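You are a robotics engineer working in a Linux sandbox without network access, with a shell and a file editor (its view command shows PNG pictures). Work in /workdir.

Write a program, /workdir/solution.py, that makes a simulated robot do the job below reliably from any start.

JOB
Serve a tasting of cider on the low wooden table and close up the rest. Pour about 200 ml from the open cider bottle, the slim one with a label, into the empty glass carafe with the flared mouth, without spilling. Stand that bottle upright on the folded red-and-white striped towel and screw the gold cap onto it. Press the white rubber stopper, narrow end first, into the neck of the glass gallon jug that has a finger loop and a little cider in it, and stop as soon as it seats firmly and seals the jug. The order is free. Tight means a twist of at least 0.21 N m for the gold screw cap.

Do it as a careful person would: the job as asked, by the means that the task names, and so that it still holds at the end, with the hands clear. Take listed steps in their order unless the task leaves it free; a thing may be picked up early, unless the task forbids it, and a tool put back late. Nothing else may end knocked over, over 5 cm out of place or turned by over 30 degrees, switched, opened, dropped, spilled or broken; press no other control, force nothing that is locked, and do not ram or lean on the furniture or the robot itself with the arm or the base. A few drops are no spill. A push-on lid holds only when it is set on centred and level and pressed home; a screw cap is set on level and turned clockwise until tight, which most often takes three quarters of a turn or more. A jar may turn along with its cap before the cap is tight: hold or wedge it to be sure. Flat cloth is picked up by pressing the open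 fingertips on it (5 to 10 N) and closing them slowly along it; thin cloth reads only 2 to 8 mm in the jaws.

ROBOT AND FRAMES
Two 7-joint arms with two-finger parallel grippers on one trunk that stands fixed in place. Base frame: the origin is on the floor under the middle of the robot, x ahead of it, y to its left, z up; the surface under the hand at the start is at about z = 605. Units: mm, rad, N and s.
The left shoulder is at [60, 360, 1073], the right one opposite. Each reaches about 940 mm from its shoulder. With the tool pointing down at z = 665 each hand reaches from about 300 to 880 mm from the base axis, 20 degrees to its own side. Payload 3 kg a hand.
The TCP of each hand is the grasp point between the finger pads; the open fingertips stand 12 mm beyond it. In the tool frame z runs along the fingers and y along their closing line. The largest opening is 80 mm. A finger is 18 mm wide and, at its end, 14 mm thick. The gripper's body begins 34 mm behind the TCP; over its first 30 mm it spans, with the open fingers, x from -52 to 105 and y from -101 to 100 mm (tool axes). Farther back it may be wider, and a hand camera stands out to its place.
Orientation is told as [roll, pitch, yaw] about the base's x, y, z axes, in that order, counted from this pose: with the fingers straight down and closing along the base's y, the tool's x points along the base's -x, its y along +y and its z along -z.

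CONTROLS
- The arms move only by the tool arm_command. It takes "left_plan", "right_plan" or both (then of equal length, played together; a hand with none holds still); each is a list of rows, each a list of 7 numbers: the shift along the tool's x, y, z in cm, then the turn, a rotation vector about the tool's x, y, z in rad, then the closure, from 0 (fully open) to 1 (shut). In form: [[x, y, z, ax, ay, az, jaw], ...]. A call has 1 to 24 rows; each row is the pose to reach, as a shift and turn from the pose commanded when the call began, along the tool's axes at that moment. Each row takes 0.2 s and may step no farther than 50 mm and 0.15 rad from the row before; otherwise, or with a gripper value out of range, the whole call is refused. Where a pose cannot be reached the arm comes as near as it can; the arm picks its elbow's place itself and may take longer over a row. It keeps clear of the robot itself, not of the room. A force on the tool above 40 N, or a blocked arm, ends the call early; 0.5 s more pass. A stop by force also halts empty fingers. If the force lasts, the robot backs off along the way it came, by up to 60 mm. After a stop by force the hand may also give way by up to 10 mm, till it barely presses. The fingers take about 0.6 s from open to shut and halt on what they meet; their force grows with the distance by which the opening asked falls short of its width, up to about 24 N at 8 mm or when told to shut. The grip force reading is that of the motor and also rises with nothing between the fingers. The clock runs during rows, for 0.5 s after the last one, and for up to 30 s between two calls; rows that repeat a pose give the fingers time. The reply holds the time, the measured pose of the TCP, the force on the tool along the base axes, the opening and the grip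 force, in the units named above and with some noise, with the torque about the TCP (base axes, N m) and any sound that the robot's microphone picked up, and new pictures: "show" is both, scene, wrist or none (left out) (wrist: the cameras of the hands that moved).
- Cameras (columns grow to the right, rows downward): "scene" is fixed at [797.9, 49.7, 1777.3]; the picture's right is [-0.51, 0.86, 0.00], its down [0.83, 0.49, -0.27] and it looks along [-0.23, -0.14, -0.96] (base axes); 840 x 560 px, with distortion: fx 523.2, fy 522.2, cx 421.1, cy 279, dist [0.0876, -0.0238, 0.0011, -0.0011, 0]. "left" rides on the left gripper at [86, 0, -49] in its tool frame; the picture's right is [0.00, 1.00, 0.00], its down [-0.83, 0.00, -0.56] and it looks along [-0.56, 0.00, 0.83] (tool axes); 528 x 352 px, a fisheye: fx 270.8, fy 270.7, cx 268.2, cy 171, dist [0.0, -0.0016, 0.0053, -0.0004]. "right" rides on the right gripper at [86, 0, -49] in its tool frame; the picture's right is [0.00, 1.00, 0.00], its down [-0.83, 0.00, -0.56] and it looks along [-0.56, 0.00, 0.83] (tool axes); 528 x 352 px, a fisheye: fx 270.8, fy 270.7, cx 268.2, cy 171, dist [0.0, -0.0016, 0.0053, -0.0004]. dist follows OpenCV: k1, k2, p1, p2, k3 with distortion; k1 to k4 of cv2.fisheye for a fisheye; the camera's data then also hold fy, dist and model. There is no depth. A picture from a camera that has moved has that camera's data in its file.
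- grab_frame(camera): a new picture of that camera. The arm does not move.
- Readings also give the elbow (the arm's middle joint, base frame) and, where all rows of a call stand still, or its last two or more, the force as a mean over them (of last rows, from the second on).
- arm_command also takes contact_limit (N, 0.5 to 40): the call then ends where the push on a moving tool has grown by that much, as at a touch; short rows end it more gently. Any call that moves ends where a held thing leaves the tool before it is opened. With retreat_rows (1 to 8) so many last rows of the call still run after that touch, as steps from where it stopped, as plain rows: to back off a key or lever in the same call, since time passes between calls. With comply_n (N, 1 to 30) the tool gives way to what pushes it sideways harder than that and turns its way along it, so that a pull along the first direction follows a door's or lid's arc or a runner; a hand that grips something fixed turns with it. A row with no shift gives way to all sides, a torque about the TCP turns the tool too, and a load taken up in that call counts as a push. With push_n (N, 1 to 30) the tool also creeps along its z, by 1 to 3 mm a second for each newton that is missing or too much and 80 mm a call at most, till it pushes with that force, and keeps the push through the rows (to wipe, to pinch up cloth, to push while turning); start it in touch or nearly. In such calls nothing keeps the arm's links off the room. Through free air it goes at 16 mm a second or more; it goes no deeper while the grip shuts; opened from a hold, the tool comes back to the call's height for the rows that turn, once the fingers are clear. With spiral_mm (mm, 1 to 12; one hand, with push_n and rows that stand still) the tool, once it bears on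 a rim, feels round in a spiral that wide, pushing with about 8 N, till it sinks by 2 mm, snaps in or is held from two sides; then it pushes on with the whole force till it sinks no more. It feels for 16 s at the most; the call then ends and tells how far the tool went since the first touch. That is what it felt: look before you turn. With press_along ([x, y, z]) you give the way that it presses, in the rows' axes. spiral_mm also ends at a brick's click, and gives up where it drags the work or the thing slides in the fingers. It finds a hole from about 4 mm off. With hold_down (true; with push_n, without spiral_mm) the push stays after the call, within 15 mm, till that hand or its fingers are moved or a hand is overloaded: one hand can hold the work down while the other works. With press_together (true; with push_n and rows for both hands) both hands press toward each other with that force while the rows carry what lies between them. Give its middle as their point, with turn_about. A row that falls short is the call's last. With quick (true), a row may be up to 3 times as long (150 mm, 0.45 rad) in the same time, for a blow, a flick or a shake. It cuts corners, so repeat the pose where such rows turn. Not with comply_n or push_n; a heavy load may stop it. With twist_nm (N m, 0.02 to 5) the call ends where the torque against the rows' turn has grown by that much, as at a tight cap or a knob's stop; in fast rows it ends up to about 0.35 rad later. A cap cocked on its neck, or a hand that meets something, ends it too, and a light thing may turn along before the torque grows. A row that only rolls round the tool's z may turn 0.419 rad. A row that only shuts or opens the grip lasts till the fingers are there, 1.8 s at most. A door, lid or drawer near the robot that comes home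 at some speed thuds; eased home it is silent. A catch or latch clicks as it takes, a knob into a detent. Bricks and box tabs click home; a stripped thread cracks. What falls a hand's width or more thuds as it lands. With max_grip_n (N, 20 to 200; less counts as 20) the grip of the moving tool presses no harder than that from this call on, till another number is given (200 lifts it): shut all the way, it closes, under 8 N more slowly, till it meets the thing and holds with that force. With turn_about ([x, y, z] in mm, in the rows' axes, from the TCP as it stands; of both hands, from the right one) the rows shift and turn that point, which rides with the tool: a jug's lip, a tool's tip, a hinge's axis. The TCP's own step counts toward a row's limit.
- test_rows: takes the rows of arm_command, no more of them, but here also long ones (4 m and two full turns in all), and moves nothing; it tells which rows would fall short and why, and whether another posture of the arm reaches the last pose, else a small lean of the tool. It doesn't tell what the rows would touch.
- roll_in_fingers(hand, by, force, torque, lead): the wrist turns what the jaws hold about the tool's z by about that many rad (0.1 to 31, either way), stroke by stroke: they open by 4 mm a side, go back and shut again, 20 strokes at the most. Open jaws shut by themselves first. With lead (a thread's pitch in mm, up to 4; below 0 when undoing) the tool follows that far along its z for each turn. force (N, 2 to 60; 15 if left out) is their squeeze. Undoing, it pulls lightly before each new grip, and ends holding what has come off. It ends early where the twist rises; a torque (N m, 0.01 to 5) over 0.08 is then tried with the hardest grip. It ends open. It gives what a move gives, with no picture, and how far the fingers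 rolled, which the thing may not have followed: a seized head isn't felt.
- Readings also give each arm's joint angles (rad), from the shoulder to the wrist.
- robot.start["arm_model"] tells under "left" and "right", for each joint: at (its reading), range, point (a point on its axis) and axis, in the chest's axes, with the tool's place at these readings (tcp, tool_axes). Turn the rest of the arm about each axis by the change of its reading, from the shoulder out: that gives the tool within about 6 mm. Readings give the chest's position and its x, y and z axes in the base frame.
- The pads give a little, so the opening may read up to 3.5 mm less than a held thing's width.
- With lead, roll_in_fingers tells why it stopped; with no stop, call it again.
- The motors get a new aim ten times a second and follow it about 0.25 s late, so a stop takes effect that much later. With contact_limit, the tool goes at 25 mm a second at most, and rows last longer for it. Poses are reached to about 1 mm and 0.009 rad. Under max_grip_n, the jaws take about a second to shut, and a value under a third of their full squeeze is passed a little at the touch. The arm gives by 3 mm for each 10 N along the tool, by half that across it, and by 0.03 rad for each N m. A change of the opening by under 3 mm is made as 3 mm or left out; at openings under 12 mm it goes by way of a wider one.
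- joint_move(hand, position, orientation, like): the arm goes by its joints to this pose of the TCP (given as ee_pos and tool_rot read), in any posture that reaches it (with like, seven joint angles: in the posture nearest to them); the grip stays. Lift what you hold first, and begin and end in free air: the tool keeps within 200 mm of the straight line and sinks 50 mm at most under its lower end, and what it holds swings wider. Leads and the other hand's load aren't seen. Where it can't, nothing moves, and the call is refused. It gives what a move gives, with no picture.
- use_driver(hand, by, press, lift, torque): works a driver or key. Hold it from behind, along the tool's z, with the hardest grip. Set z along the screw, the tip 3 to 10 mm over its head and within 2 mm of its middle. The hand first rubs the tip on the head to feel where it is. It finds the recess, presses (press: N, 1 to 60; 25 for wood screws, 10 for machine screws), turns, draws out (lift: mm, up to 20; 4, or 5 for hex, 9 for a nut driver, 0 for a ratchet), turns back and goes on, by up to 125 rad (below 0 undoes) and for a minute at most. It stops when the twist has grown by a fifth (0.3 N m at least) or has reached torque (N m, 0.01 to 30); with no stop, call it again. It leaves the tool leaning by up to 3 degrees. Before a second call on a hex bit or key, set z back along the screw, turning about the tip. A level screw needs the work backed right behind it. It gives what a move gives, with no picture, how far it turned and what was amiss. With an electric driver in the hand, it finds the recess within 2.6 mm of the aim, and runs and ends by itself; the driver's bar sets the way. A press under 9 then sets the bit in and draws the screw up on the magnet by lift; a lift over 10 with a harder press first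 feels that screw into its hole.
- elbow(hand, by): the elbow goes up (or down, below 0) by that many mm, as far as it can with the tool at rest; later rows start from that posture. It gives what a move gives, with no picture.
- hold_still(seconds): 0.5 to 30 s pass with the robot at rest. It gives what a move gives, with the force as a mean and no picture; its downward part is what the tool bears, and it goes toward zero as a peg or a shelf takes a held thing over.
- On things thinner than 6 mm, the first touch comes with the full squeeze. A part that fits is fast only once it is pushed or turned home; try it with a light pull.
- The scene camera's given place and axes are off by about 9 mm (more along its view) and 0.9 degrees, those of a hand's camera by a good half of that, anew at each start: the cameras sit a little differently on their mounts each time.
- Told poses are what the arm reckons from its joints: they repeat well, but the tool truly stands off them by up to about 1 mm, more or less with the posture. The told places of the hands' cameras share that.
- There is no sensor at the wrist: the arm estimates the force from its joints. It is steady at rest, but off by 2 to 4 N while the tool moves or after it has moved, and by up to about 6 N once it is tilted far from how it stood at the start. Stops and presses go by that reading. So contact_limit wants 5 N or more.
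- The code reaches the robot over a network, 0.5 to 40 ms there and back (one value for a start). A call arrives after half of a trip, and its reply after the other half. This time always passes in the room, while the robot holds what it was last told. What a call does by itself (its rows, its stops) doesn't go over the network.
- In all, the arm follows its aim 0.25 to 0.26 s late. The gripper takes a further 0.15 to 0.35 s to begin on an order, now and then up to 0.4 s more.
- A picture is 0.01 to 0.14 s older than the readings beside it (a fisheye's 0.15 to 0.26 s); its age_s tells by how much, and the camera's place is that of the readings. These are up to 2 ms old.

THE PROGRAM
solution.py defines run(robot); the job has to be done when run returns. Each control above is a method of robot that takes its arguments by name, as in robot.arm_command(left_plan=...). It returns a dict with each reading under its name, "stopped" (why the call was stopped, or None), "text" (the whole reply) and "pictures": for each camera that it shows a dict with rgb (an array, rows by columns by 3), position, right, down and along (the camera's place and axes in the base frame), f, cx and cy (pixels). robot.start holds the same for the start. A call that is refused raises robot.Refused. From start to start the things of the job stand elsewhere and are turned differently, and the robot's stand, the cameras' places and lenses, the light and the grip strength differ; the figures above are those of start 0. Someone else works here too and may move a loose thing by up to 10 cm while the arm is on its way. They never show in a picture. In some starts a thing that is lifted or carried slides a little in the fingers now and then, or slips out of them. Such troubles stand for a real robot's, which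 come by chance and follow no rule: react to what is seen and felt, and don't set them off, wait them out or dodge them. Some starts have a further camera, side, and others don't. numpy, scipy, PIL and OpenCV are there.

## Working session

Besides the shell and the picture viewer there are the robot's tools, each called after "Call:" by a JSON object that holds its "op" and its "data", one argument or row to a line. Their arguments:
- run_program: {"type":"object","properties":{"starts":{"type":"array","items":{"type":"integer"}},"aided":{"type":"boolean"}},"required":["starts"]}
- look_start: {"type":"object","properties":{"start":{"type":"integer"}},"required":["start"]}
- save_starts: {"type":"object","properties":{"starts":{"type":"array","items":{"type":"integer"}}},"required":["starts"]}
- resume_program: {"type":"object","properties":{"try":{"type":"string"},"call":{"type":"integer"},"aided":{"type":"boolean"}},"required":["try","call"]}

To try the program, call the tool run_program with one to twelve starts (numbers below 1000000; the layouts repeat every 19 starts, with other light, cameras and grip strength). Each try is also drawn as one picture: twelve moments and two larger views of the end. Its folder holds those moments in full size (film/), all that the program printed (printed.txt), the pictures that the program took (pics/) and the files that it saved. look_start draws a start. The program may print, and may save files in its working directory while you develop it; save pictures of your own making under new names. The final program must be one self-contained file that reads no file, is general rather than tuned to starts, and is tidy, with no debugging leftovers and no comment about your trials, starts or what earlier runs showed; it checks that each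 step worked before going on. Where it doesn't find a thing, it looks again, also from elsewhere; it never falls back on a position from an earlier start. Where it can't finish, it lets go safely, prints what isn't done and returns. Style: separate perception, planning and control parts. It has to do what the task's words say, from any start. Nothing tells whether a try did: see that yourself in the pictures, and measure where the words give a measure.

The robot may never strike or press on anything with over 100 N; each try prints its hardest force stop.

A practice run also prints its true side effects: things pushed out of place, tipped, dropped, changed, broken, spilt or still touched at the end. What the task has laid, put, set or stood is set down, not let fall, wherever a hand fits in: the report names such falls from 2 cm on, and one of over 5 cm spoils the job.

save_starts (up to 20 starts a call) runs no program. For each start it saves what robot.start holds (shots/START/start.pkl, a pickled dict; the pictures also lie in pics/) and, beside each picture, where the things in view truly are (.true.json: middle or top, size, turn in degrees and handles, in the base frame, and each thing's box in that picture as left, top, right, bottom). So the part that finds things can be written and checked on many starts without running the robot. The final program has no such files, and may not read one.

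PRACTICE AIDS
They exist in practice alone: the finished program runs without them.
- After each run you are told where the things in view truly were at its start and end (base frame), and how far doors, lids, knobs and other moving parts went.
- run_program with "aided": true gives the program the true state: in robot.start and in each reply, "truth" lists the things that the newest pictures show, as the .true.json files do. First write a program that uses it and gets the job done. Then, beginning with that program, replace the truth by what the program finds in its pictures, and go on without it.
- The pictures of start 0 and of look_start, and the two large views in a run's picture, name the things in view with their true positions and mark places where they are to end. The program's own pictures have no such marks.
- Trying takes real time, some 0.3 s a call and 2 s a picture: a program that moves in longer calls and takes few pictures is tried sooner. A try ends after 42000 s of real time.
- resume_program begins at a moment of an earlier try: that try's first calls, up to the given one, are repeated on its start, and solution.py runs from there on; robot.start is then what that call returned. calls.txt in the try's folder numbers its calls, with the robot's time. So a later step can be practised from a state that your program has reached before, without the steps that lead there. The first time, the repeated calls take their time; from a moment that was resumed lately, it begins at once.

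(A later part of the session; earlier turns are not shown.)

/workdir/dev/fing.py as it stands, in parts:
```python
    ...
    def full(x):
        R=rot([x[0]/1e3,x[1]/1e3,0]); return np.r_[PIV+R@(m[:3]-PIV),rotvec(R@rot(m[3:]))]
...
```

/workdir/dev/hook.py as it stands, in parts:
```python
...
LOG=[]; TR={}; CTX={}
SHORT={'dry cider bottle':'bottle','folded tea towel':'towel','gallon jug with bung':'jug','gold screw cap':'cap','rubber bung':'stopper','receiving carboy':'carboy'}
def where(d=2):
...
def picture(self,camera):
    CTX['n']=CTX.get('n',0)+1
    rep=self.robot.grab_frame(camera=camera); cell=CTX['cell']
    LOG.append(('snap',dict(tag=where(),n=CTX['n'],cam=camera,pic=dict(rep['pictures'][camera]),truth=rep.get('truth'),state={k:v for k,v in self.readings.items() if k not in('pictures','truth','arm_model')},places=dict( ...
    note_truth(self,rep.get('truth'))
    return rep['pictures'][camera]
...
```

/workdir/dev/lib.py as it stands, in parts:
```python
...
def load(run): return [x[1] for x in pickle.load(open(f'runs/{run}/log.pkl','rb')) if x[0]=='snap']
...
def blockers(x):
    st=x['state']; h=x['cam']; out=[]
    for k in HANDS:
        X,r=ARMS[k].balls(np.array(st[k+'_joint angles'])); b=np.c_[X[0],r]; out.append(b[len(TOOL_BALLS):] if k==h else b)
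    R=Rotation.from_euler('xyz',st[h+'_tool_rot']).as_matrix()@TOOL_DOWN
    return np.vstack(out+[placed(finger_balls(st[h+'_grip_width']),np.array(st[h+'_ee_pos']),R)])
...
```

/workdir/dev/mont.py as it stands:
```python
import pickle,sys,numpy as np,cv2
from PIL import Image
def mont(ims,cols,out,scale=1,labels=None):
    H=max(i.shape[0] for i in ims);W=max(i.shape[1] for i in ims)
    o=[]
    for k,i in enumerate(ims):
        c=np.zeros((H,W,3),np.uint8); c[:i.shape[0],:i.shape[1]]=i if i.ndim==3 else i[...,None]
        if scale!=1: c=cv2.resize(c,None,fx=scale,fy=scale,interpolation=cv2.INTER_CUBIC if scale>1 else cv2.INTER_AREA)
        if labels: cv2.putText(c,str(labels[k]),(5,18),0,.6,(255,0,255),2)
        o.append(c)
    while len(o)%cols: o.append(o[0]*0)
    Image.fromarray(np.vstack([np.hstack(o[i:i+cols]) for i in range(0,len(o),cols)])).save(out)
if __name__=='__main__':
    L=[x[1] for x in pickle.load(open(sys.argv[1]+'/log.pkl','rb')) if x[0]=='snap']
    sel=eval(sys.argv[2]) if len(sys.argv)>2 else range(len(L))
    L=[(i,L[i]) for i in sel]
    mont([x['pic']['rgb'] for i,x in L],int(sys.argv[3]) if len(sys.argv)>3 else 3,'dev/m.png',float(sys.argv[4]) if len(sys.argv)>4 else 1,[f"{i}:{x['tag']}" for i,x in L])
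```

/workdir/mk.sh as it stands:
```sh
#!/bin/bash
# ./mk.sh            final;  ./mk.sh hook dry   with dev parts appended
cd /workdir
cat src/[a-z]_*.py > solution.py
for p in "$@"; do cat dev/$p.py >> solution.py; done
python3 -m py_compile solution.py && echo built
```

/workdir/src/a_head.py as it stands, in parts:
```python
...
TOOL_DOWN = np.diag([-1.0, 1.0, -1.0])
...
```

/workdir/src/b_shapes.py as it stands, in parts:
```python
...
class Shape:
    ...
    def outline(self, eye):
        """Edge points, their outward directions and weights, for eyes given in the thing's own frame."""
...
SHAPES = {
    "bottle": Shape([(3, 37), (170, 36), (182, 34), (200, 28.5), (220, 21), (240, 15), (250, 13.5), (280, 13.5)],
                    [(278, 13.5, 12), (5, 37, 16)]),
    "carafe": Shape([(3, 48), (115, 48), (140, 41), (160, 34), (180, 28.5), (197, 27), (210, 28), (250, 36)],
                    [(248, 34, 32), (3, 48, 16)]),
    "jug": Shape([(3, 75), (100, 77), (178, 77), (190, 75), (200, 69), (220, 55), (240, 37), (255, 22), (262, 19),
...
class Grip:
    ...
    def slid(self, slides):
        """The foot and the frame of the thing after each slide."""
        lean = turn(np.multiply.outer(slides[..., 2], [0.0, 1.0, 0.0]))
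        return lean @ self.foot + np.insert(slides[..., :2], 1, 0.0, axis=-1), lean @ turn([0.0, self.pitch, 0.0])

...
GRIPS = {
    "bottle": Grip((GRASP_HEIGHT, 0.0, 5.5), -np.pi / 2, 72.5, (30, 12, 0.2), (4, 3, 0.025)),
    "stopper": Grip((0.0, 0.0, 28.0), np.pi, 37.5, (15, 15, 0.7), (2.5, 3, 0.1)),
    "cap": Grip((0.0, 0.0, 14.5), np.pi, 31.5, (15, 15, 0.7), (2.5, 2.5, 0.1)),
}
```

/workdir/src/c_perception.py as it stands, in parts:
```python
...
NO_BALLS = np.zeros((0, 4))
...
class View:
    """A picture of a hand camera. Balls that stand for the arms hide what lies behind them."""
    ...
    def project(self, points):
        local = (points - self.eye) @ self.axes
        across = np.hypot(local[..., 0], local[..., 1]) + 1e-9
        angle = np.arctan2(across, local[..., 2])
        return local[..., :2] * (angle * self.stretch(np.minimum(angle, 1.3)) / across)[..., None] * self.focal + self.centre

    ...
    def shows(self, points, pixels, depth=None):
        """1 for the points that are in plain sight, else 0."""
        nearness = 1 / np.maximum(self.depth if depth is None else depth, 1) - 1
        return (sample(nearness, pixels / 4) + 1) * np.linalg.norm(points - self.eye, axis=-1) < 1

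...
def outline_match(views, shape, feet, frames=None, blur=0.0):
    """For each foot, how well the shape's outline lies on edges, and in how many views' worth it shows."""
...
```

Call:
{"op": "run_program", "data": {
  "starts": [100,101,102,103],
  "aided": true
}}

```text
start 100: the program ran to its end; ended at 362 s after 238 calls; force stops 0; side effects: none; picture: runs/018_start100/film.png
truly, at the start (base frame, mm): dry cider bottle middle [370.0, 182.0, 745.0], turned 143.0 degrees; carafe middle [669.0, 16.0, 730.0], turned 153.0 degrees; folded tea towel middle [815.0, 231.0, 613.0], turned -107.0 degrees; gallon jug with bung middle [393.0, -252.0, 757.0], turned 42.0 degrees
truly, at the end (base frame, mm): dry cider bottle middle [813.0, 233.0, 758.0], turned -145.0 degrees; carafe middle [669.0, 16.0, 730.0], turned 153.0 degrees; folded tea towel middle [815.0, 231.0, 612.0], turned -107.0 degrees; gallon jug with bung middle [393.0, -252.0, 757.0], turned 42.0 degrees; rubber bung middle [393.0, -252.0, 914.0], turned 110.0 degrees; gold screw cap middle [813.0, 233.0, 893.0], turned 111.0 degrees
([558.8, 135.3, 735. ])) cpu 0.2
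[ 263.8 #184] stand_for_capping  cpu 1.4
[ 273.1 #192] confirm ('cap', array([401.,  81.])) cpu 0.0
[ 276.2 #195] confirm ('cap', array([402.25,  81.07])) cpu 0.0
[ 281.9 #198] take_hold ('cap', 31.6, array([399.8,  79.6, 618.6])) cpu 0.0
[ 286.9 #200] take_closure  cpu 0.5
[ 286.9 #201] TRUE hold cap [-0.3 -0.5  5.9] tilt 0 z [986.0, 1002.0]
[ 286.9 #201] find_slide ('cap', array([-0.5 ,  0.25,  0.  ])) cpu 0.1
[ 295.1 #208] crossed_bearings Sighting(xy=array([560.22, 129.74]), score=np.float64(1.6145263459086885), shown=2) cpu 0.0
[ 295.1 #209] find_slide ('cap', array([-0.5 ,  0.75, -1.34])) cpu 0.1
[ 300.9 #214] arm_command glide<set_on_mouth<cap_bottle STOP stopped in row 10 (right hand): the force on the tool changed by as much as was asked; the commanded pose now  HEARD None [558.8 135.7 735. ] [561.  130.  898.7] {}
[ 305.0 #215] arm_command set_on_mouth<cap_bottle STOP stopped in row 5 (right hand): it sank and bears again, or is held from two sides; the commanded pose is now t HEARD None [558.7 135.9 735. ] [559.6 131.9 889. ] {}
[ 305.0 #216] find_slide ('cap', array([-1.5 ,  1.25, -2.01])) cpu 0.1
[ 305.0 #216] set_on_mouth  cpu 0.9
[ 332.5 #217] roll_in_fingers cap_bottle STOP the twist at the wrist rose to the torque asked for HEARD None [558.6 136.1 735. ] [559.8 132.9 886.1] {'fingers rolled': 4.538, 'strokes': 4}
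[ 335.7 #219] cap_bottle  cpu 2.8
[ 335.7 #220] TRUE cap [560. 132. 883.] -> [559. 132. 880.] tilt 0 [872.0, 888.0] tcp [559. 136. 735.] [ 560.  133. 1000.] view<check_hold<regroup
[ 335.7 #220] find_slide ('bottle', array([ 4.25, -0.6 , -1.24])) cpu 0.1
[ 335.7 #220] take_bottle  cpu 0.0
[ 340.4 #224] plan_standing (6, array([27.23]), array([0.49])) cpu 0.0
[ 347.0 #228] TRUE cap [559. 132. 880.] -> [814. 234. 947.] tilt 0 [939.0, 955.0] tcp [812. 237. 801.] [ 558. -344. 1123.] view<review<stand_on_towel
[ 347.0 #229] find_slide ('bottle', array([-1.25,  0.  , -0.67])) cpu 0.1
[ 351.6 #231] arm_command glide<lower_bottle<stand_on_towel STOP stopped in row 11 (left hand): the force on the tool changed by as much as was asked; the commanded pose now l HEARD None [811.4 236.4 751.2] [ 557.9 -344.4 1123.2] {}
[ 351.6 #232] TRUE cap [814. 234. 947.] -> [814. 233. 897.] tilt 0 [889.0, 905.0] tcp [811. 236. 751.] [ 558. -344. 1123.] view<check_hold<lower_bottle<stand_on_towel
[ 351.6 #232] find_slide ('bottle', array([19.5 , -0.4 , -0.86])) cpu 0.1
[ 357.9 #235] stand_on_towel  cpu 0.8
[ 362.4 #238] END

start 101: the program ran to its end; ended at 348 s after 211 calls; force stops 1, the hardest at 44 N; side effects: none; picture: runs/018_start101/film.png
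truly, at the start (base frame, mm): dry cider bottle middle [522.0, -32.0, 745.0], turned 92.0 degrees; carafe middle [564.0, -144.0, 730.0], turned -74.0 degrees; folded tea towel middle [595.0, 116.0, 613.0], turned 173.0 degrees; gallon jug with bung middle [549.0, -337.0, 757.0], turned -170.0 degrees
truly, at the end (base frame, mm): dry cider bottle middle [592.0, 108.0, 758.0], turned 51.0 degrees; carafe middle [564.0, -144.0, 730.0], turned -74.0 degrees; folded tea towel middle [595.0, 116.0, 612.0], turned 173.0 degrees; gallon jug with bung middle [549.0, -337.0, 757.0], turned -170.0 degrees; rubber bung middle [549.0, -337.0, 914.0], turned 61.0 degrees; gold screw cap middle [592.0, 108.0, 893.0], turned -27.0 degrees
[ 230.7 #153] !! cap_bottle the cap did not stay in place
Starting afresh: the cap did not stay in place.
[ 230.7 #154] find_slide ('bottle', array([-20.25,  10.2 ,   0.19])) cpu 0.1
[ 230.7 #154] plan_lookout (366, np.float64(0.0)) cpu 0.1
[ 236.3 #158] locate ('cap', array([440.,  40.])) cpu 0.2
[ 246.0 #166] confirm ('cap', array([441.,  41.])) cpu 0.0
[ 249.1 #169] confirm ('cap', array([442.32,  42.32])) cpu 0.0
[ 254.8 #173] take_hold ('cap', 31.5, array([438.7,  37.6, 619.7])) cpu 0.0
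[ 259.9 #175] take_closure  cpu 0.5
[ 259.9 #176] TRUE hold cap [-0.1  0.5  6.5] tilt 0 z [986.0, 1002.0]
[ 259.9 #176] find_slide ('cap', array([-1.88,  1.62,  0.  ])) cpu 0.1
[ 271.4 #185] crossed_bearings Sighting(xy=array([739.46, -48.96]), score=np.float64(1.6244941909318396), shown=2) cpu 0.0
[ 271.4 #186] find_slide ('cap', array([-0.38,  0.63, -0.67])) cpu 0.1
[ 275.1 #188] arm_command glide<set_on_mouth<cap_bottle STOP stopped in row 9 (right hand): the force on the tool changed by as much as was asked; the commanded pose now l HEARD None [739.4 -44.9 755.6] [740.2 -48.6 899.9] {}
[ 292.8 #190] find_slide ('cap', array([-0.75,  0.5 ,  0.  ])) cpu 0.1
[ 292.8 #190] set_on_mouth  cpu 0.9
[ 320.5 #191] roll_in_fingers cap_bottle STOP the twist at the wrist rose to the torque asked for HEARD None [739.7 -44.7 755.3] [744.4 -49.3 886.8] {'fingers rolled': 4.485, 'strokes': 4}
[ 323.8 #193] cap_bottle  cpu 1.4
[ 323.8 #194] TRUE cap [745. -49. 883.] -> [741. -48. 880.] tilt 0 [872.0, 888.0] tcp [740. -45. 755.] [ 744.  -49. 1000.] view<check_hold<regroup
[ 323.8 #194] find_slide ('bottle', array([-7. , 10.3,  0. ])) cpu 0.1
[ 323.8 #194] take_bottle  cpu 0.0
[ 328.5 #198] plan_standing (10, array([34.13]), array([0.49])) cpu 0.0
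[ 334.4 #202] TRUE cap [741. -48. 880.] -> [595. 117. 927.] tilt 0 [919.0, 935.0] tcp [596. 121. 802.] [ 557. -345. 1124.] view<review<stand_on_towel
[ 334.4 #203] find_slide ('bottle', array([ 1.5, -0.4,  0. ])) cpu 0.1
[ 337.9 #205] arm_command glide<lower_bottle<stand_on_towel STOP stopped in row 9 (left hand): the force on the tool changed by as much as was asked; the commanded pose now li HEARD None [593.1 111.1 771.8] [ 557.4 -344.7 1123.9] {}
[ 337.9 #206] TRUE cap [595. 117. 927.] -> [592. 107. 897.] tilt 0 [889.0, 905.0] tcp [593. 111. 772.] [ 557. -345. 1124.] view<check_hold<lower_bottle<stand_on_towel
[ 337.9 #206] find_slide ('bottle', array([-3.75, -0.2 ,  0.19])) cpu 0.1
[ 344.3 #209] stand_on_towel  cpu 0.6
[ 347.6 #211] END

start 102: the program ran to its end; ended at 340 s after 223 calls; force stops 0; side effects: none; picture: runs/018_start102/film.png
truly, at the start (base frame, mm): dry cider bottle middle [528.0, 143.0, 745.0], turned -116.0 degrees; carafe middle [544.0, 9.0, 730.0], turned 29.0 degrees; folded tea towel middle [808.0, 183.0, 613.0], turned 18.0 degrees; gallon jug with bung middle [399.0, -299.0, 757.0], turned -69.0 degrees
truly, at the end (base frame, mm): dry cider bottle middle [806.0, 182.0, 758.0], turned -64.0 degrees; carafe middle [544.0, 9.0, 730.0], turned 29.0 degrees; folded tea towel middle [808.0, 183.0, 612.0], turned 18.0 degrees; gallon jug with bung middle [399.0, -299.0, 757.0], turned -69.0 degrees; rubber bung middle [399.0, -299.0, 914.0], turned 82.0 degrees; gold screw cap middle [806.0, 182.0, 893.0], turned -119.0 degrees
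] !! cap_bottle the cap did not stay in place
Starting afresh: the cap did not stay in place.
[ 240.3 #165] find_slide ('bottle', array([-10.75,   0.1 ,  -0.57])) cpu 0.1
[ 240.3 #165] plan_lookout (383, np.float64(0.0)) cpu 0.2
[ 242.9 #168] locate ('cap', array([400. ,  27.5])) cpu 0.2
[ 250.1 #175] confirm ('cap', array([401. ,  28.5])) cpu 0.0
[ 253.1 #178] confirm ('cap', array([401.32,  26.5 ])) cpu 0.0
[ 260.6 #184] take_hold ('cap', 31.6, array([399.1,  28.4, 618.8])) cpu 0.0
[ 265.6 #186] take_closure  cpu 0.5
[ 265.6 #187] TRUE hold cap [-0.5  0.6  6.1] tilt 0 z [987.0, 1003.0]
[ 265.6 #187] find_slide ('cap', array([-0.12,  0.62,  0.67])) cpu 0.1
[ 276.6 #196] crossed_bearings Sighting(xy=array([605.92, 131.65]), score=np.float64(1.6806370382736857), shown=2) cpu 0.0
[ 276.6 #197] find_slide ('cap', array([0.  , 0.25, 2.01])) cpu 0.1
[ 282.0 #199] arm_command glide<set_on_mouth<cap_bottle STOP stopped in row 18 (right hand): the force on the tool changed by as much as was asked; the commanded pose now  HEARD None [606.5 136.1 734.7] [606.1 131.2 888.8] {}
[ 282.0 #200] find_slide ('cap', array([-0.25,  0.25,  1.34])) cpu 0.1
[ 282.0 #200] set_on_mouth  cpu 0.9
[ 309.8 #201] roll_in_fingers cap_bottle STOP the twist at the wrist rose to the torque asked for HEARD None [606.4 136.1 734.7] [605.6 131.1 886. ] {'fingers rolled': 4.677, 'strokes': 4}
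[ 313.0 #203] cap_bottle  cpu 1.4
[ 313.0 #204] TRUE cap [606. 132. 883.] -> [605. 132. 880.] tilt 0 [872.0, 888.0] tcp [606. 136. 735.] [ 606.  131. 1000.] view<check_hold<regroup
[ 313.0 #204] find_slide ('bottle', array([-10.75,   0.5 ,  -0.38])) cpu 0.1
[ 313.0 #204] take_bottle  cpu 0.0
[ 317.9 #208] plan_standing (6, array([24.68]), array([0.51])) cpu 0.0
[ 323.8 #212] TRUE cap [605. 132. 880.] -> [806. 181. 947.] tilt 0 [939.0, 955.0] tcp [803. 185. 801.] [ 556. -344. 1123.] view<review<stand_on_towel
[ 323.8 #213] find_slide ('bottle', array([-10.75,   0.1 ,  -0.38])) cpu 0.1
[ 329.3 #216] arm_command glide<lower_bottle<stand_on_towel STOP stopped in row 3 (left hand): the force on the tool changed by as much as was asked; the commanded pose now li HEARD None [803.6 185.7 751.5] [ 556.5 -344.2 1123.1] {}
[ 329.3 #217] TRUE cap [806. 181. 947.] -> [806. 182. 897.] tilt 0 [889.0, 905.0] tcp [804. 186. 752.] [ 556. -344. 1123.] view<check_hold<lower_bottle<stand_on_towel
[ 329.3 #217] find_slide ('bottle', array([-1.  , -0.1 , -0.57])) cpu 0.1
[ 335.6 #220] stand_on_towel  cpu 0.7
[ 340.2 #223] END

start 103: the program ran to its end; ended at 312 s after 201 calls; force stops 1, the hardest at 40 N; side effects: none; picture: runs/018_start103/film.png
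truly, at the start (base frame, mm): dry cider bottle middle [524.0, 179.0, 745.0], turned 33.0 degrees; carafe middle [654.0, -63.0, 730.0], turned 6.0 degrees; folded tea towel middle [775.0, 272.0, 613.0], turned 170.0 degrees; gallon jug with bung middle [719.0, -329.0, 757.0], turned -4.0 degrees
truly, at the end (base frame, mm): dry cider bottle middle [770.0, 275.0, 758.0], turned 74.0 degrees; carafe middle [654.0, -63.0, 730.0], turned 6.0 degrees; folded tea towel middle [775.0, 272.0, 611.0], turned 170.0 degrees; gallon jug with bung middle [719.0, -329.0, 757.0], turned -4.0 degrees; rubber bung middle [719.0, -329.0, 914.0], turned 50.0 degrees; gold screw cap middle [770.0, 275.0, 893.0], turned 141.0 degrees
 array([500.2,  29.4, 619.5])) cpu 0.0
[ 238.2 #163] take_closure  cpu 0.6
[ 238.2 #164] TRUE hold cap [-0.5  0.3  6.3] tilt 0 z [986.0, 1002.0]
[ 238.2 #164] find_slide ('cap', array([-1.5 ,  3.12, -3.34])) cpu 0.1
[ 246.2 #171] crossed_bearings Sighting(xy=array([560.72, 130.84]), score=np.float64(1.6815622450773438), shown=2) cpu 0.0
[ 246.2 #172] find_slide ('cap', array([-0.5 ,  1.62,  0.67])) cpu 0.1
[ 252.3 #177] arm_command glide<set_on_mouth<cap_bottle STOP stopped in row 12 (right hand): the force on the tool changed by as much as was asked; the commanded pose now  HEARD None [560.8 135.6 734.9] [561.3 131.6 899.6] {}
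[ 256.2 #178] arm_command set_on_mouth<cap_bottle STOP stopped in row 5 (right hand): it sank and bears again, or is held from two sides; the commanded pose is now t HEARD None [560.8 135.4 734.9] [559.8 129.5 889.8] {}
[ 256.2 #179] find_slide ('cap', array([-0.5 ,  1.62,  0.67])) cpu 0.1
[ 256.2 #179] set_on_mouth  cpu 0.8
[ 283.1 #180] roll_in_fingers cap_bottle STOP the twist at the wrist rose to the torque asked for HEARD None [560.8 135.2 734.9] [560.4 129.8 886.8] {'fingers rolled': 4.643, 'strokes': 4}
[ 286.3 #182] cap_bottle  cpu 2.8
[ 286.3 #183] TRUE cap [560. 130. 883.] -> [560. 130. 880.] tilt 0 [872.0, 888.0] tcp [561. 135. 735.] [ 560.  130. 1000.] view<check_hold<regroup
[ 286.3 #183] find_slide ('bottle', array([3.75, 4.  , 0.95])) cpu 0.1
[ 286.3 #183] take_bottle  cpu 0.0
[ 290.6 #187] plan_standing (7, array([26.61]), array([0.51])) cpu 0.0
[ 296.8 #191] TRUE cap [560. 130. 880.] -> [773. 267. 946.] tilt 2 [937.0, 955.0] tcp [768. 277. 801.] [ 557. -346. 1123.] view<review<stand_on_towel
[ 296.8 #192] find_slide ('bottle', array([2.75, 3.5 , 0.29])) cpu 0.1
[ 301.6 #194] arm_command glide<lower_bottle<stand_on_towel STOP stopped in row 11 (left hand): the force on the tool changed by as much as was asked; the commanded pose now l HEARD None [768.8 277.2 752.7] [ 557.4 -345.5 1123.4] {}
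[ 301.6 #195] TRUE cap [773. 267. 946.] -> [773. 268. 898.] tilt 2 [889.0, 906.0] tcp [769. 277. 753.] [ 557. -346. 1123.] view<check_hold<lower_bottle<stand_on_towel
[ 301.6 #195] find_slide ('bottle', array([-1.25,  1.2 , -2.39])) cpu 0.1
[ 302.8 #196] arm_command grip<let_go<leave_bottle<stand_on_towel STOP stopped in row 1 (left hand): the force on the tool passed its limit at 40 N (the readings are from after the  HEARD None [768.9 277.4 754.3] [ 557.1 -345.6 1123.5] {}
[ 307.4 #198] stand_on_towel  cpu 0.6
[ 311.7 #201] END
```

```bash
cd /workdir
cut -c1-250 runs/018_start101/printed.txt
```

```text
[   6.5 #4] TRUE bottle None -> [522. -32. 745.] tilt 0 [605.0, 885.0] tcp [ 580.  324. 1092.] [ 400. -480. 1150.] view<settled_view<sweep<survey
[   6.5 #4] TRUE carafe None -> [ 564. -144.  730.] tilt 0 [605.0, 855.0] tcp [ 580.  324. 1092.] [ 400. -480. 1150.] view<settled_view<sweep<survey
[   6.5 #4] TRUE towel None -> [595. 116. 613.] tilt 0 [605.0, 622.0] tcp [ 580.  324. 1092.] [ 400. -480. 1150.] view<settled_view<sweep<survey
[   6.5 #4] TRUE jug None -> [ 549. -337.  757.] tilt 0 [605.0, 910.0] tcp [ 580.  324. 1092.] [ 400. -480. 1150.] view<settled_view<sweep<survey
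[  51.1 #33] survey {'carboy': [967.5, -119.5], 'jug': [549.8, -334.8], 'carafe': [564.0, -142.0], 'bottle': [522.8, -31.5], 'towel': [594.0, 116.0], 'stopper': [430.0, -130.0], 'cap': [450.0, 32.5]} cpu 21.5
[  76.2 #38] TRUE stopper None -> [ 430. -130.  622.] tilt 0 [605.0, 638.0] tcp [ 557.  345. 1124.] [ 430. -130.  999.] view<review<take_closure<stopper_jug
[  76.2 #38] TRUE cap None -> [450.  30. 613.] tilt 0 [605.0, 621.0] tcp [ 557.  345. 1124.] [ 430. -130.  999.] view<review<take_closure<stopper_jug
[  79.6 #42] confirm ('stopper', array([ 436. , -131.5])) cpu 0.0
[  82.8 #45] confirm ('stopper', array([ 439.04, -133.82])) cpu 0.0
[  88.5 #48] take_hold ('stopper', 38.8, array([ 429.6, -130.3,  632.8])) cpu 0.0
[  93.4 #50] take_closure  cpu 0.6
[  93.4 #51] TRUE hold stopper [-0.   0.1 11.4] tilt 0 z [972.0, 1006.0]
[  93.4 #51] find_slide ('stopper', array([-1.5 ,  1.  ,  2.01])) cpu 0.1
[ 107.3 #61] crossed_bearings Sighting(xy=array([ 549.35, -337.77]), score=np.float64(1.4503580316730929), shown=3) cpu 0.0
[ 107.3 #62] find_slide ('stopper', array([-0.12,  1.13, -2.01])) cpu 0.1
[ 114.3 #66] arm_command glide<set_on_mouth<stopper_jug STOP stopped in row 19 (right hand): the force on the tool changed by as much as was asked; the commanded pose now  HEARD None [ 557.1  345.2 1123.6] [ 549.6 -337.5  926. ] {}
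[ 114.3 #67] find_slide ('stopper', array([-0.12,  1.13, -2.01])) cpu 0.1
[ 114.3 #67] set_on_mouth  cpu 1.0
[ 122.1 #71] arm_command glide<stopper_jug STOP stopped in row 13 (right hand): the force on the tool changed by as much as was asked; the commanded pose now  HEARD None [ 557.1  345.2 1123.6] [ 549.5 -337.   944.3] {}
[ 130.9 #83] arm_command stopper_jug STOP  HEARD snap [ 556.8  345.6 1123.9] [ 549.8 -336.9  942.9] {}
[ 134.3 #86] stopper_jug  cpu 1.7
[ 137.2 #88] plan_pour (32, array([7.36]), array([0.49])) cpu 0.8
[ 146.1 #96] confirm ('bottle', array([523.25, -31.  ])) cpu 0.0
[ 150.0 #100] confirm ('bottle', array([524.75, -35.75])) cpu 0.0
[ 153.3 #104] confirm ('bottle', array([525.  , -36.75])) cpu 0.0
[ 160.1 #108] TRUE hold bottle [-10.2   0.4   3.3] tilt 1 z [605.0, 886.0]
[ 160.1 #108] find_slide ('bottle', array([ 4.5 , -1.9 , -0.19])) cpu 0.1
[ 160.1 #108] take_hold ('bottle', 73.6, array([522.5, -31. , 735.8])) cpu 0.2
[ 160.1 #108] take_bottle  cpu 2.5
[ 160.1 #108] plan_pour (3, array([13.18]), array([0.49])) cpu 0.1
[ 160.1 #108] plan_lookout (53, np.float64(-3.3333333333333335)) cpu 1.3
[ 168.5 #113] TRUE carboy None -> [ 967. -119.  819.] tilt 0 [605.0, 1033.0] tcp [523. -31. 736.] [ 728. -279.  813.] view<review<check_aim<bring_lip_over_mouth<serve
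[ 168.5 #113] confirm ('carafe', array([ 568.75, -147.25])) cpu 0.0
[ 168.5 #114] find_slide ('bottle', array([-15.5 ,  -1.9 ,  -0.19])) cpu 0.1
[ 175.9 #118] TRUE hold bottle [11.2  0.6  2.4] tilt 1 z [633.0, 914.0]
[ 175.9 #118] confirm ('carafe', array([ 567. , -145.5])) cpu 0.0
[ 175.9 #119] find_slide ('bottle', array([ 6.75, -1.9 , -0.19])) cpu 0.1
[ 181.6 #122] confirm ('carafe', array([ 569.25, -147.25])) cpu 0.0
[ 181.6 #123] find_slide ('bottle', array([ 3.25, -1.7 ,  0.  ])) cpu 0.1
[ 192.4 #129] find_slide ('bottle', array([-17.75,   9.1 ,   0.19])) cpu 0.1
[ 204.9 #132] serve  cpu 5.2
[ 204.9 #133] TRUE cap [450.  30. 613.] -> [439.  38. 613.] tilt 0 [605.0, 621.0] tcp [500. -39. 763.] [ 728. -279.  813.] view<check_hold<regroup
[ 204.9 #133] find_slide ('bottle', array([-3. , -1.5,  0. ])) cpu 0.1
[ 204.9 #133] take_bottle  cpu 0.0
[ 211.8 #138] plan_standing (10, array([13.27]), array([0.47])) cpu 0.2
[ 216.6 #140] find_slide ('bottle', array([-0.  , -1.7 ,  0.19])) cpu 0.1
[ 220.7 #144] arm_command glide<go<lower_bottle<stand_for_capping<cap_bottle STOP stopped in row 1 (left hand): the force on the tool passed its limit at 44 N (the readings are from after the  HEARD None [738.9 -46.2 755.3] [ 557.8 -345.2 1124. ] {}
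[ 222.0 #145] arm_command glide<lower_bottle<stand_for_capping<cap_bottle STOP stopped in row 4 (left hand): the force on the tool changed by as much as was asked; the commanded pose now li HEARD None [738.7 -45.3 755.2] [ 557.6 -345.2 1123.9] {}
[ 222.0 #146] find_slide ('bottle', array([-23. ,  10.5,   0. ])) cpu 0.1
[ 225.3 #149] find_slide ('bottle', array([-9.  ,  9.7 , -0.19])) cpu 0.1
[ 225.3 #149] take_hold ('bottle', 73.7, array([739. , -44.9, 755.8])) cpu 0.2
[ 225.3 #149] stand_for_capping  cpu 1.0
[ 230.7 #153] TRUE hold bottle [10.8 -0.3  4.5] tilt 1 z [605.0, 886.0]
[ 230.7 #153] seems_moved cap cpu 0.0
[ 230.7 #153] !! take_closure the cap did not stay in place
[ 230.7 #153] !! cap_bottle the cap did not stay in place
Starting afresh: the cap did not stay in place.
[ 230.7 #154] find_slide ('bottle', array([-20.25,  10.2 ,   0.19])) cpu 0.1
[ 230.7 #154] plan_lookout (366, np.float64(0.0)) cpu 0.1
[ 236.3 #158] locate ('cap', array([440.,  40.])) cpu 0.2
[ 246.0 #166] confirm ('cap', array([441.,  41.])) cpu 0.0
[ 249.1 #169] confirm ('cap', array([442.32,  42.32])) cpu 0.0
[ 254.8 #173] take_hold ('cap', 31.5, array([438.7,  37.6, 619.7])) cpu 0.0
[ 259.9 #175] take_closure  cpu 0.5
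[ 259.9 #176] TRUE hold cap [-0.1  0.5  6.5] tilt 0 z [986.0, 1002.0]
[ 259.9 #176] find_slide ('cap', array([-1.88,  1.62,  0.  ])) cpu 0.1
[ 271.4 #185] crossed_bearings Sighting(xy=array([739.46, -48.96]), score=np.float64(1.6244941909318396), shown=2) cpu 0.0
[ 271.4 #186] find_slide ('cap', array([-0.38,  0.63, -0.67])) cpu 0.1
[ 275.1 #188] arm_command glide<set_on_mouth<cap_bottle STOP stopped in row 9 (right hand): the force on the tool changed by as much as was asked; the commanded pose now l HEARD None [739.4 -44.9 755.6] [740.2 -48.6 899.9] {}
[ 292.8 #190] find_slide ('cap', array([-0.75,  0.5 ,  0.  ])) cpu 0.1
[ 292.8 #190] set_on_mouth  cpu 0.9
[ 320.5 #191] roll_in_fingers cap_bottle STOP the twist at the wrist rose to the torque asked for HEARD None [739.7 -44.7 755.3] [744.4 -49.3 886.8] {'fingers rolled': 4.485, 'strokes': 4}
[ 323.8 #193] cap_bottle  cpu 1.4
[ 323.8 #194] TRUE cap [745. -49. 883.] -> [741. -48. 880.] tilt 0 [872.0, 888.0] tcp [740. -45. 755.] [ 744.  -49. 1000.] view<check_hold<regroup
[ 323.8 #194] find_slide ('bottle', array([-7. , 10.3,  0. ])) cpu 0.1
[ 323.8 #194] take_bottle  cpu 0.0
[ 328.5 #198] plan_standing (10, array([34.13]), array([0.49])) cpu 0.0
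[ 334.4 #202] TRUE cap [741. -48. 880.] -> [595. 117. 927.] tilt 0 [919.0, 935.0] tcp [596. 121. 802.] [ 557. -345. 1124.] view<review<stand_on_towel
[ 334.4 #203] find_slide ('bottle', array([ 1.5, -0.4,  0. ])) cpu 0.1
[ 337.9 #205] arm_command glide<lower_bottle<stand_on_towel STOP stopped in row 9 (left hand): the force on the tool changed by as much as was asked; the commanded pose now li HEARD None [593.1 111.1 771.8] [ 557.4 -344.7 1123.9] {}
[ 337.9 #206] TRUE cap [595. 117. 927.] -> [592. 107. 897.] tilt 0 [889.0, 905.0] tcp [593. 111. 772.] [ 557. -345. 1124.] view<check_hold<lower_bottle<stand_on_towel
[ 337.9 #206] find_slide ('bottle', array([-3.75, -0.2 ,  0.19])) cpu 0.1
[ 344.3 #209] stand_on_towel  cpu 0.6
[ 347.6 #211] END
```

```bash
cd /workdir && grep -v "find_slide\|plan_lookout" runs/018_start100/printed.txt | cut -c1-230 | head -60;  grep -h "TRUE hold\|!!\|seems\|locate" runs/018_start10[23]/printed.txt | cut -c1-200
```

```text
[   6.8 #4] TRUE bottle None -> [370. 182. 745.] tilt 0 [605.0, 885.0] tcp [ 580.  324. 1092.] [ 400. -480. 1150.] view<settled_view<sweep<survey
[   6.8 #4] TRUE carafe None -> [669.  16. 730.] tilt 0 [605.0, 855.0] tcp [ 580.  324. 1092.] [ 400. -480. 1150.] view<settled_view<sweep<survey
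[   6.8 #4] TRUE towel None -> [815. 231. 613.] tilt 0 [605.0, 622.0] tcp [ 580.  324. 1092.] [ 400. -480. 1150.] view<settled_view<sweep<survey
[   6.8 #4] TRUE jug None -> [ 393. -252.  757.] tilt 0 [605.0, 910.0] tcp [ 580.  324. 1092.] [ 400. -480. 1150.] view<settled_view<sweep<survey
[  35.2 #23] TRUE carboy None -> [917. -69. 819.] tilt 0 [605.0, 1033.0] tcp [ 399.  480. 1148.] [ 590. -107. 1055.] view<settled_view<sweep<survey
[  50.5 #33] survey {'carboy': [916.5, -68.0], 'jug': [394.0, -251.0], 'carafe': [668.8, 16.0], 'bottle': [371.2, 181.0], 'towel': [814.0, 232.0], 'stopper': [380.0, -80.0], 'cap': [400.0, 80.0]} cpu 21.5
[  75.2 #38] TRUE stopper None -> [380. -80. 622.] tilt 0 [605.0, 638.0] tcp [ 557.  345. 1124.] [ 380.  -80. 1000.] view<review<take_closure<stopper_jug
[  75.2 #38] TRUE cap None -> [400.  80. 613.] tilt 0 [605.0, 621.0] tcp [ 557.  345. 1124.] [ 380.  -80. 1000.] view<review<take_closure<stopper_jug
[  78.7 #42] seems_moved towel cpu 0.1
[  78.7 #42] !! take_closure the towel did not stay in place
[  78.7 #42] !! stopper_jug the towel did not stay in place
Starting afresh: the towel did not stay in place.
[  85.7 #47] locate ('towel', array([814., 232.])) cpu 0.2
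[  95.3 #56] confirm ('stopper', array([383.5, -76.5])) cpu 0.0
[  98.4 #59] confirm ('stopper', array([386.89, -71.36])) cpu 0.0
[ 105.5 #65] take_hold ('stopper', 39.4, array([380.2, -80.4, 632.9])) cpu 0.0
[ 110.3 #67] take_closure  cpu 0.6
[ 110.3 #68] TRUE hold stopper [ 0.1 -0.  11.6] tilt 0 z [972.0, 1005.0]
[ 122.9 #78] crossed_bearings Sighting(xy=array([ 393.45, -250.94]), score=np.float64(1.1902567348513593), shown=3) cpu 0.0
[ 130.6 #85] arm_command glide<set_on_mouth<stopper_jug STOP stopped in row 6 (right hand): the force on the tool changed by as much as was asked; the commanded pose now l HEARD None [ 557.   345.1 1123.7] [ 393.  -251.3  926.9] {
[ 130.6 #86] set_on_mouth  cpu 0.9
[ 139.1 #91] arm_command glide<stopper_jug STOP stopped in row 3 (right hand): the force on the tool changed by as much as was asked; the commanded pose now l HEARD None [ 557.   345.2 1123.7] [ 393.1 -250.1  944. ] {}
[ 146.2 #101] arm_command stopper_jug STOP  HEARD snap [ 556.5  345.2 1123.9] [ 393.2 -250.3  943. ] {}
[ 148.8 #103] stopper_jug  cpu 1.6
[ 153.9 #106] plan_pour (40, array([13.18]), array([0.59])) cpu 0.7
[ 159.9 #112] confirm ('bottle', array([371.25, 181.75])) cpu 0.0
[ 163.7 #116] confirm ('bottle', array([370.25, 182.  ])) cpu 0.0
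[ 166.8 #120] confirm ('bottle', array([370. , 181.5])) cpu 0.0
[ 172.9 #124] TRUE hold bottle [-10.2   0.1   4.9] tilt 0 z [605.0, 885.0]
[ 172.9 #124] take_hold ('bottle', 73.7, array([373.1, 185.7, 734.8])) cpu 0.1
[ 172.9 #124] take_bottle  cpu 2.3
[ 172.9 #124] plan_pour (5, array([13.18]), array([0.61])) cpu 0.1
[ 182.1 #130] !! confirm the carafe is not where it was
[ 182.1 #130] !! serve the carafe is not where it was
Starting afresh: the carafe is not where it was.
[ 195.8 #141] locate ('carafe', array([669.25,  16.75])) cpu 0.5
[ 195.8 #141] take_bottle  cpu 0.0
[ 202.2 #145] plan_pour (5, array([13.18]), array([0.61])) cpu 0.1
[ 211.2 #151] confirm ('carafe', array([669.25,  16.75])) cpu 0.0
[ 217.5 #156] confirm ('carafe', array([669.25,  16.75])) cpu 0.0
[ 223.1 #160] confirm ('carafe', array([669.25,  16.75])) cpu 0.0
[ 246.0 #170] serve  cpu 2.5
[ 246.0 #171] take_bottle  cpu 0.0
[ 253.1 #176] plan_standing (68, array([21.41]), array([0.5])) cpu 0.1
[ 260.8 #180] arm_command glide<lower_bottle<stand_for_capping<cap_bottle STOP stopped in row 11 (left hand): the force on the tool changed by as much as was asked; the commanded pose now l HEARD None [559.2 135.8 735.2] [ 557.5 -
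[ 263.8 #184] take_hold ('bottle', 73.7, array([558.8, 135.3, 735. ])) cpu 0.2
[ 263.8 #184] stand_for_capping  cpu 1.4
[ 273.1 #192] confirm ('cap', array([401.,  81.])) cpu 0.0
[ 276.2 #195] confirm ('cap', array([402.25,  81.07])) cpu 0.0
[ 281.9 #198] take_hold ('cap', 31.6, array([399.8,  79.6, 618.6])) cpu 0.0
[ 286.9 #200] take_closure  cpu 0.5
[ 286.9 #201] TRUE hold cap [-0.3 -0.5  5.9] tilt 0 z [986.0, 1002.0]
[ 295.1 #208] crossed_bearings Sighting(xy=array([560.22, 129.74]), score=np.float64(1.6145263459086885), shown=2) cpu 0.0
[ 300.9 #214] arm_command glide<set_on_mouth<cap_bottle STOP stopped in row 10 (right hand): the force on the tool changed by as much as was asked; the commanded pose now  HEARD None [558.8 135.7 735. ] [561.  130.  898.7] {}
[ 305.0 #215] arm_command set_on_mouth<cap_bottle STOP stopped in row 5 (right hand): it sank and bears again, or is held from two sides; the commanded pose is now t HEARD None [558.7 135.9 735. ] [559.6 131.9 889. ] {}
[ 305.0 #216] set_on_mouth  cpu 0.9
[ 332.5 #217] roll_in_fingers cap_bottle STOP the twist at the wrist rose to the torque asked for HEARD None [558.6 136.1 735. ] [559.8 132.9 886.1] {'fingers rolled': 4.538, 'strokes': 4}
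[ 335.7 #219] cap_bottle  cpu 2.8
[ 335.7 #220] TRUE cap [560. 132. 883.] -> [559. 132. 880.] tilt 0 [872.0, 888.0] tcp [559. 136. 735.] [ 560.  133. 1000.] view<check_hold<regroup
[ 335.7 #220] take_bottle  cpu 0.0
[  93.1 #54] TRUE hold stopper [-1.2  0.3 10. ] tilt 1 z [973.0, 1007.0]
[ 152.1 #106] TRUE hold bottle [-9.8 -0.1  4.2] tilt 0 z [605.0, 885.0]
[ 159.8 #111] seems_moved towel cpu 0.1
[ 159.8 #111] !! serve the towel did not stay in place
[ 167.6 #117] locate ('towel', array([806., 180.])) cpu 0.2
[ 240.3 #164] seems_moved cap cpu 0.0
[ 240.3 #164] !! take_closure the cap did not stay in place
[ 240.3 #164] !! cap_bottle the cap did not stay in place
[ 242.9 #168] locate ('cap', array([400. ,  27.5])) cpu 0.2
[ 265.6 #187] TRUE hold cap [-0.5  0.6  6.1] tilt 0 z [987.0, 1003.0]
[  90.4 #51] TRUE hold stopper [-0.2 -0.3 12.3] tilt 0 z [972.0, 1005.0]
[ 155.0 #109] TRUE hold bottle [-10.6   0.6   2. ] tilt 0 z [605.0, 886.0]
[ 216.0 #147] TRUE hold bottle [-9.9  0.3  5.6] tilt 0 z [605.0, 885.0]
[ 238.2 #164] TRUE hold cap [-0.5  0.3  6.3] tilt 0 z [986.0, 1002.0]
```

View /workdir/runs/018_start101/film.png

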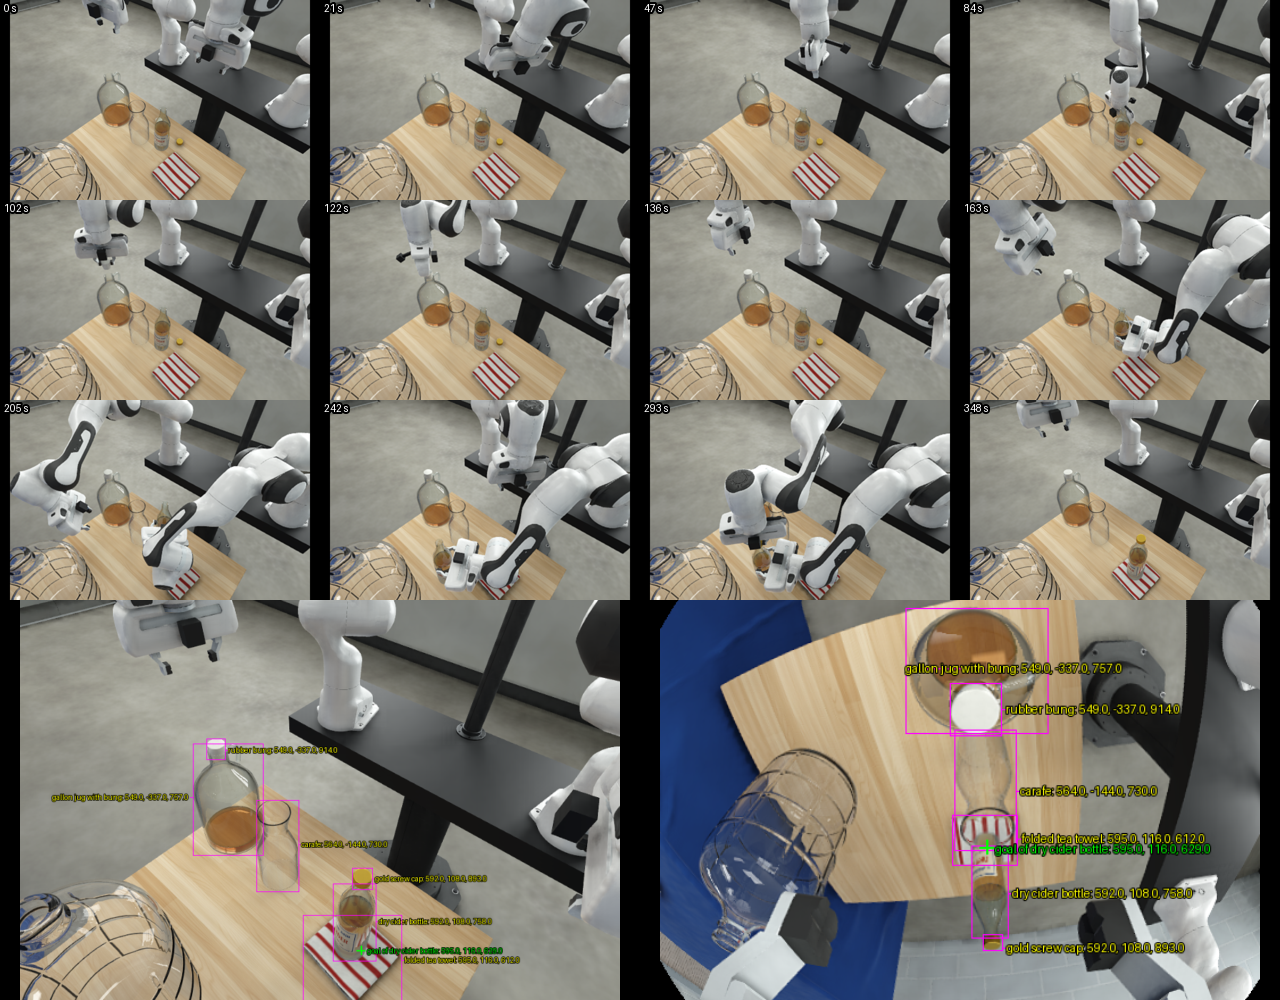

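```bash
cd /workdir && cat >> dev/lib.py <<'EOF'
SHORT={'dry cider bottle':'bottle','folded tea towel':'towel','gallon jug with bung':'jug','gold screw cap':'cap','rubber bung':'stopper','receiving carboy':'carboy'}
def tr(x): return {SHORT.get(t['name'],t['name']):t for t in x['truth'] or []}
def pose(x,h='left'): st=x['state']; return np.array(st[h+'_ee_pos']),Rotation.from_euler('xyz',st[h+'_tool_rot']).as_matrix()@TOOL_DOWN
def xview(x,extra=NO_BALLS): return View(x['pic'],*x['cal'],np.vstack([blockers(x),extra]))
def draw(v,sh,foot,fr=np.eye(3),K=2,im=None,col=(255,0,255)):
    P,N,W=sh.outline(((v.eye-foot)@fr)[None]); P=P[0]@fr.T+foot; px=v.project(P)
    if im is None: im=cv2.resize(v.picture['rgb'],None,fx=K,fy=K,interpolation=cv2.INTER_CUBIC)
    for p,w,s in zip(px,W[0],v.shows(P,px)):
        if w>0 and np.abs(p).max()<1e4: cv2.circle(im,tuple(np.round((p+.5)*K-.5).astype(int)),1,col if s else (0,0,255),-1)
    return im
def label(im,t): im=np.ascontiguousarray(im); cv2.putText(im,t,(5,18),0,.6,(255,255,0),2); return im
EOF
cat > dev/w1.py <<'EOF'
from lib import *
ims=[]
for run in sys.argv[1:]:
  for x in load(run):
    if x['cam']!='right' or x['gripped'].get('left')!='bottle' or 'bottle' in x['places'] or 'bottle' not in tr(x): continue
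    p,R=pose(x); rel=R.T@(np.array(tr(x)['bottle']['centre'])-p); v=xview(x)
    sl=np.array([rel[0]+10,rel[2]-5.5,0]); f,fr=GRIPS['bottle'].slid(sl)
    xs=np.arange(-15,40,1.); S=np.c_[xs,np.full(len(xs),sl[1]),0*xs]; F,FR=GRIPS['bottle'].slid(S); sc,sh=outline_match([v],SHAPES['bottle'],p+F@R.T,R@FR)
    print(run,x['n'],x['tag'][:40],'true',sl[0].round(),'best',xs[sc.argmax()],sc.max().round(2),'min',sc.min().round(2),'shown',sh.max().round(2))
    ims.append(label(draw(v,SHAPES['bottle'],p+R@f,R@fr,1.5),f"{run} {x['n']}"))
mont(ims[:9],3,'dev/m.png'); mont(ims[9:18],3,'dev/m2.png')
EOF
python3 dev/w1.py 018_start100 018_start101 018_start102 018_start103
```

```text
018_start100 156 view<review<check_aim<bring_lip_over_mou true 0.0 best -4.0 0.35 min 0.22 shown 0.62
018_start100 160 view<review<check_aim<bring_lip_over_mou true -1.0 best -6.0 0.33 min 0.18 shown 0.56
018_start100 164 view<settled_view<serve true -1.0 best -2.0 0.34 min 0.22 shown 0.52
018_start100 166 view<measure<fill<serve true -1.0 best -2.0 0.35 min 0.23 shown 0.52
018_start100 169 view<measure<fill<serve true -1.0 best -2.0 0.35 min 0.23 shown 0.52
018_start100 176 view<review<stand_for_capping<cap_bottle true 0.0 best 5.0 0.35 min 0.1 shown 1.0
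018_start100 228 view<review<stand_on_towel true -1.0 best -3.0 0.39 min 0.21 shown 0.99
018_start101 118 view<review<check_aim<bring_lip_over_mou true 21.0 best 17.0 0.34 min 0.21 shown 0.98
018_start101 122 view<review<check_aim<bring_lip_over_mou true 21.0 best 39.0 0.4 min 0.24 shown 0.84
018_start101 126 view<settled_view<serve true 21.0 best 33.0 0.42 min 0.19 shown 0.84
018_start101 128 view<measure<fill<serve true 21.0 best 33.0 0.42 min 0.19 shown 0.84
018_start101 131 view<measure<fill<serve true 21.0 best 33.0 0.41 min 0.19 shown 0.84
018_start101 138 view<review<stand_for_capping<cap_bottle true 22.0 best 34.0 0.33 min 0.16 shown 0.96
018_start101 202 view<review<stand_on_towel true 20.0 best 26.0 0.19 min -0.04 shown 1.0
018_start102 130 view<review<check_aim<bring_lip_over_mou true -0.0 best 2.0 0.45 min 0.19 shown 0.86
018_start102 134 view<review<check_aim<bring_lip_over_mou true -1.0 best -6.0 0.36 min 0.13 shown 0.83
018_start102 138 view<settled_view<serve true -1.0 best -6.0 0.41 min 0.2 shown 0.83
018_start102 140 view<measure<fill<serve true -0.0 best -6.0 0.41 min 0.21 shown 0.83
018_start102 143 view<measure<fill<serve true -0.0 best -6.0 0.41 min 0.2 shown 0.83
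018_start102 150 view<review<stand_for_capping<cap_bottle true -0.0 best -2.0 0.41 min 0.34 shown 0.69
018_start102 212 view<review<stand_on_towel true 0.0 best -1.0 0.46 min 0.14 shown 0.99
018_start103 119 view<review<check_aim<bring_lip_over_mou true -1.0 best -2.0 0.34 min 0.11 shown 0.89
018_start103 123 view<review<check_aim<bring_lip_over_mou true -1.0 best -4.0 0.35 min 0.15 shown 0.92
018_start103 127 view<settled_view<serve true -1.0 best -1.0 0.32 min 0.1 shown 0.92
018_start103 129 view<measure<fill<serve true -1.0 best -1.0 0.33 min 0.1 shown 0.92
018_start103 132 view<measure<fill<serve true -1.0 best -1.0 0.32 min 0.1 shown 0.92
018_start103 139 view<review<stand_for_capping<cap_bottle true -0.0 best -1.0 0.3 min 0.18 shown 1.0
018_start103 191 view<review<stand_on_towel true 0.0 best 18.0 0.26 min 0.2 shown 0.98
```

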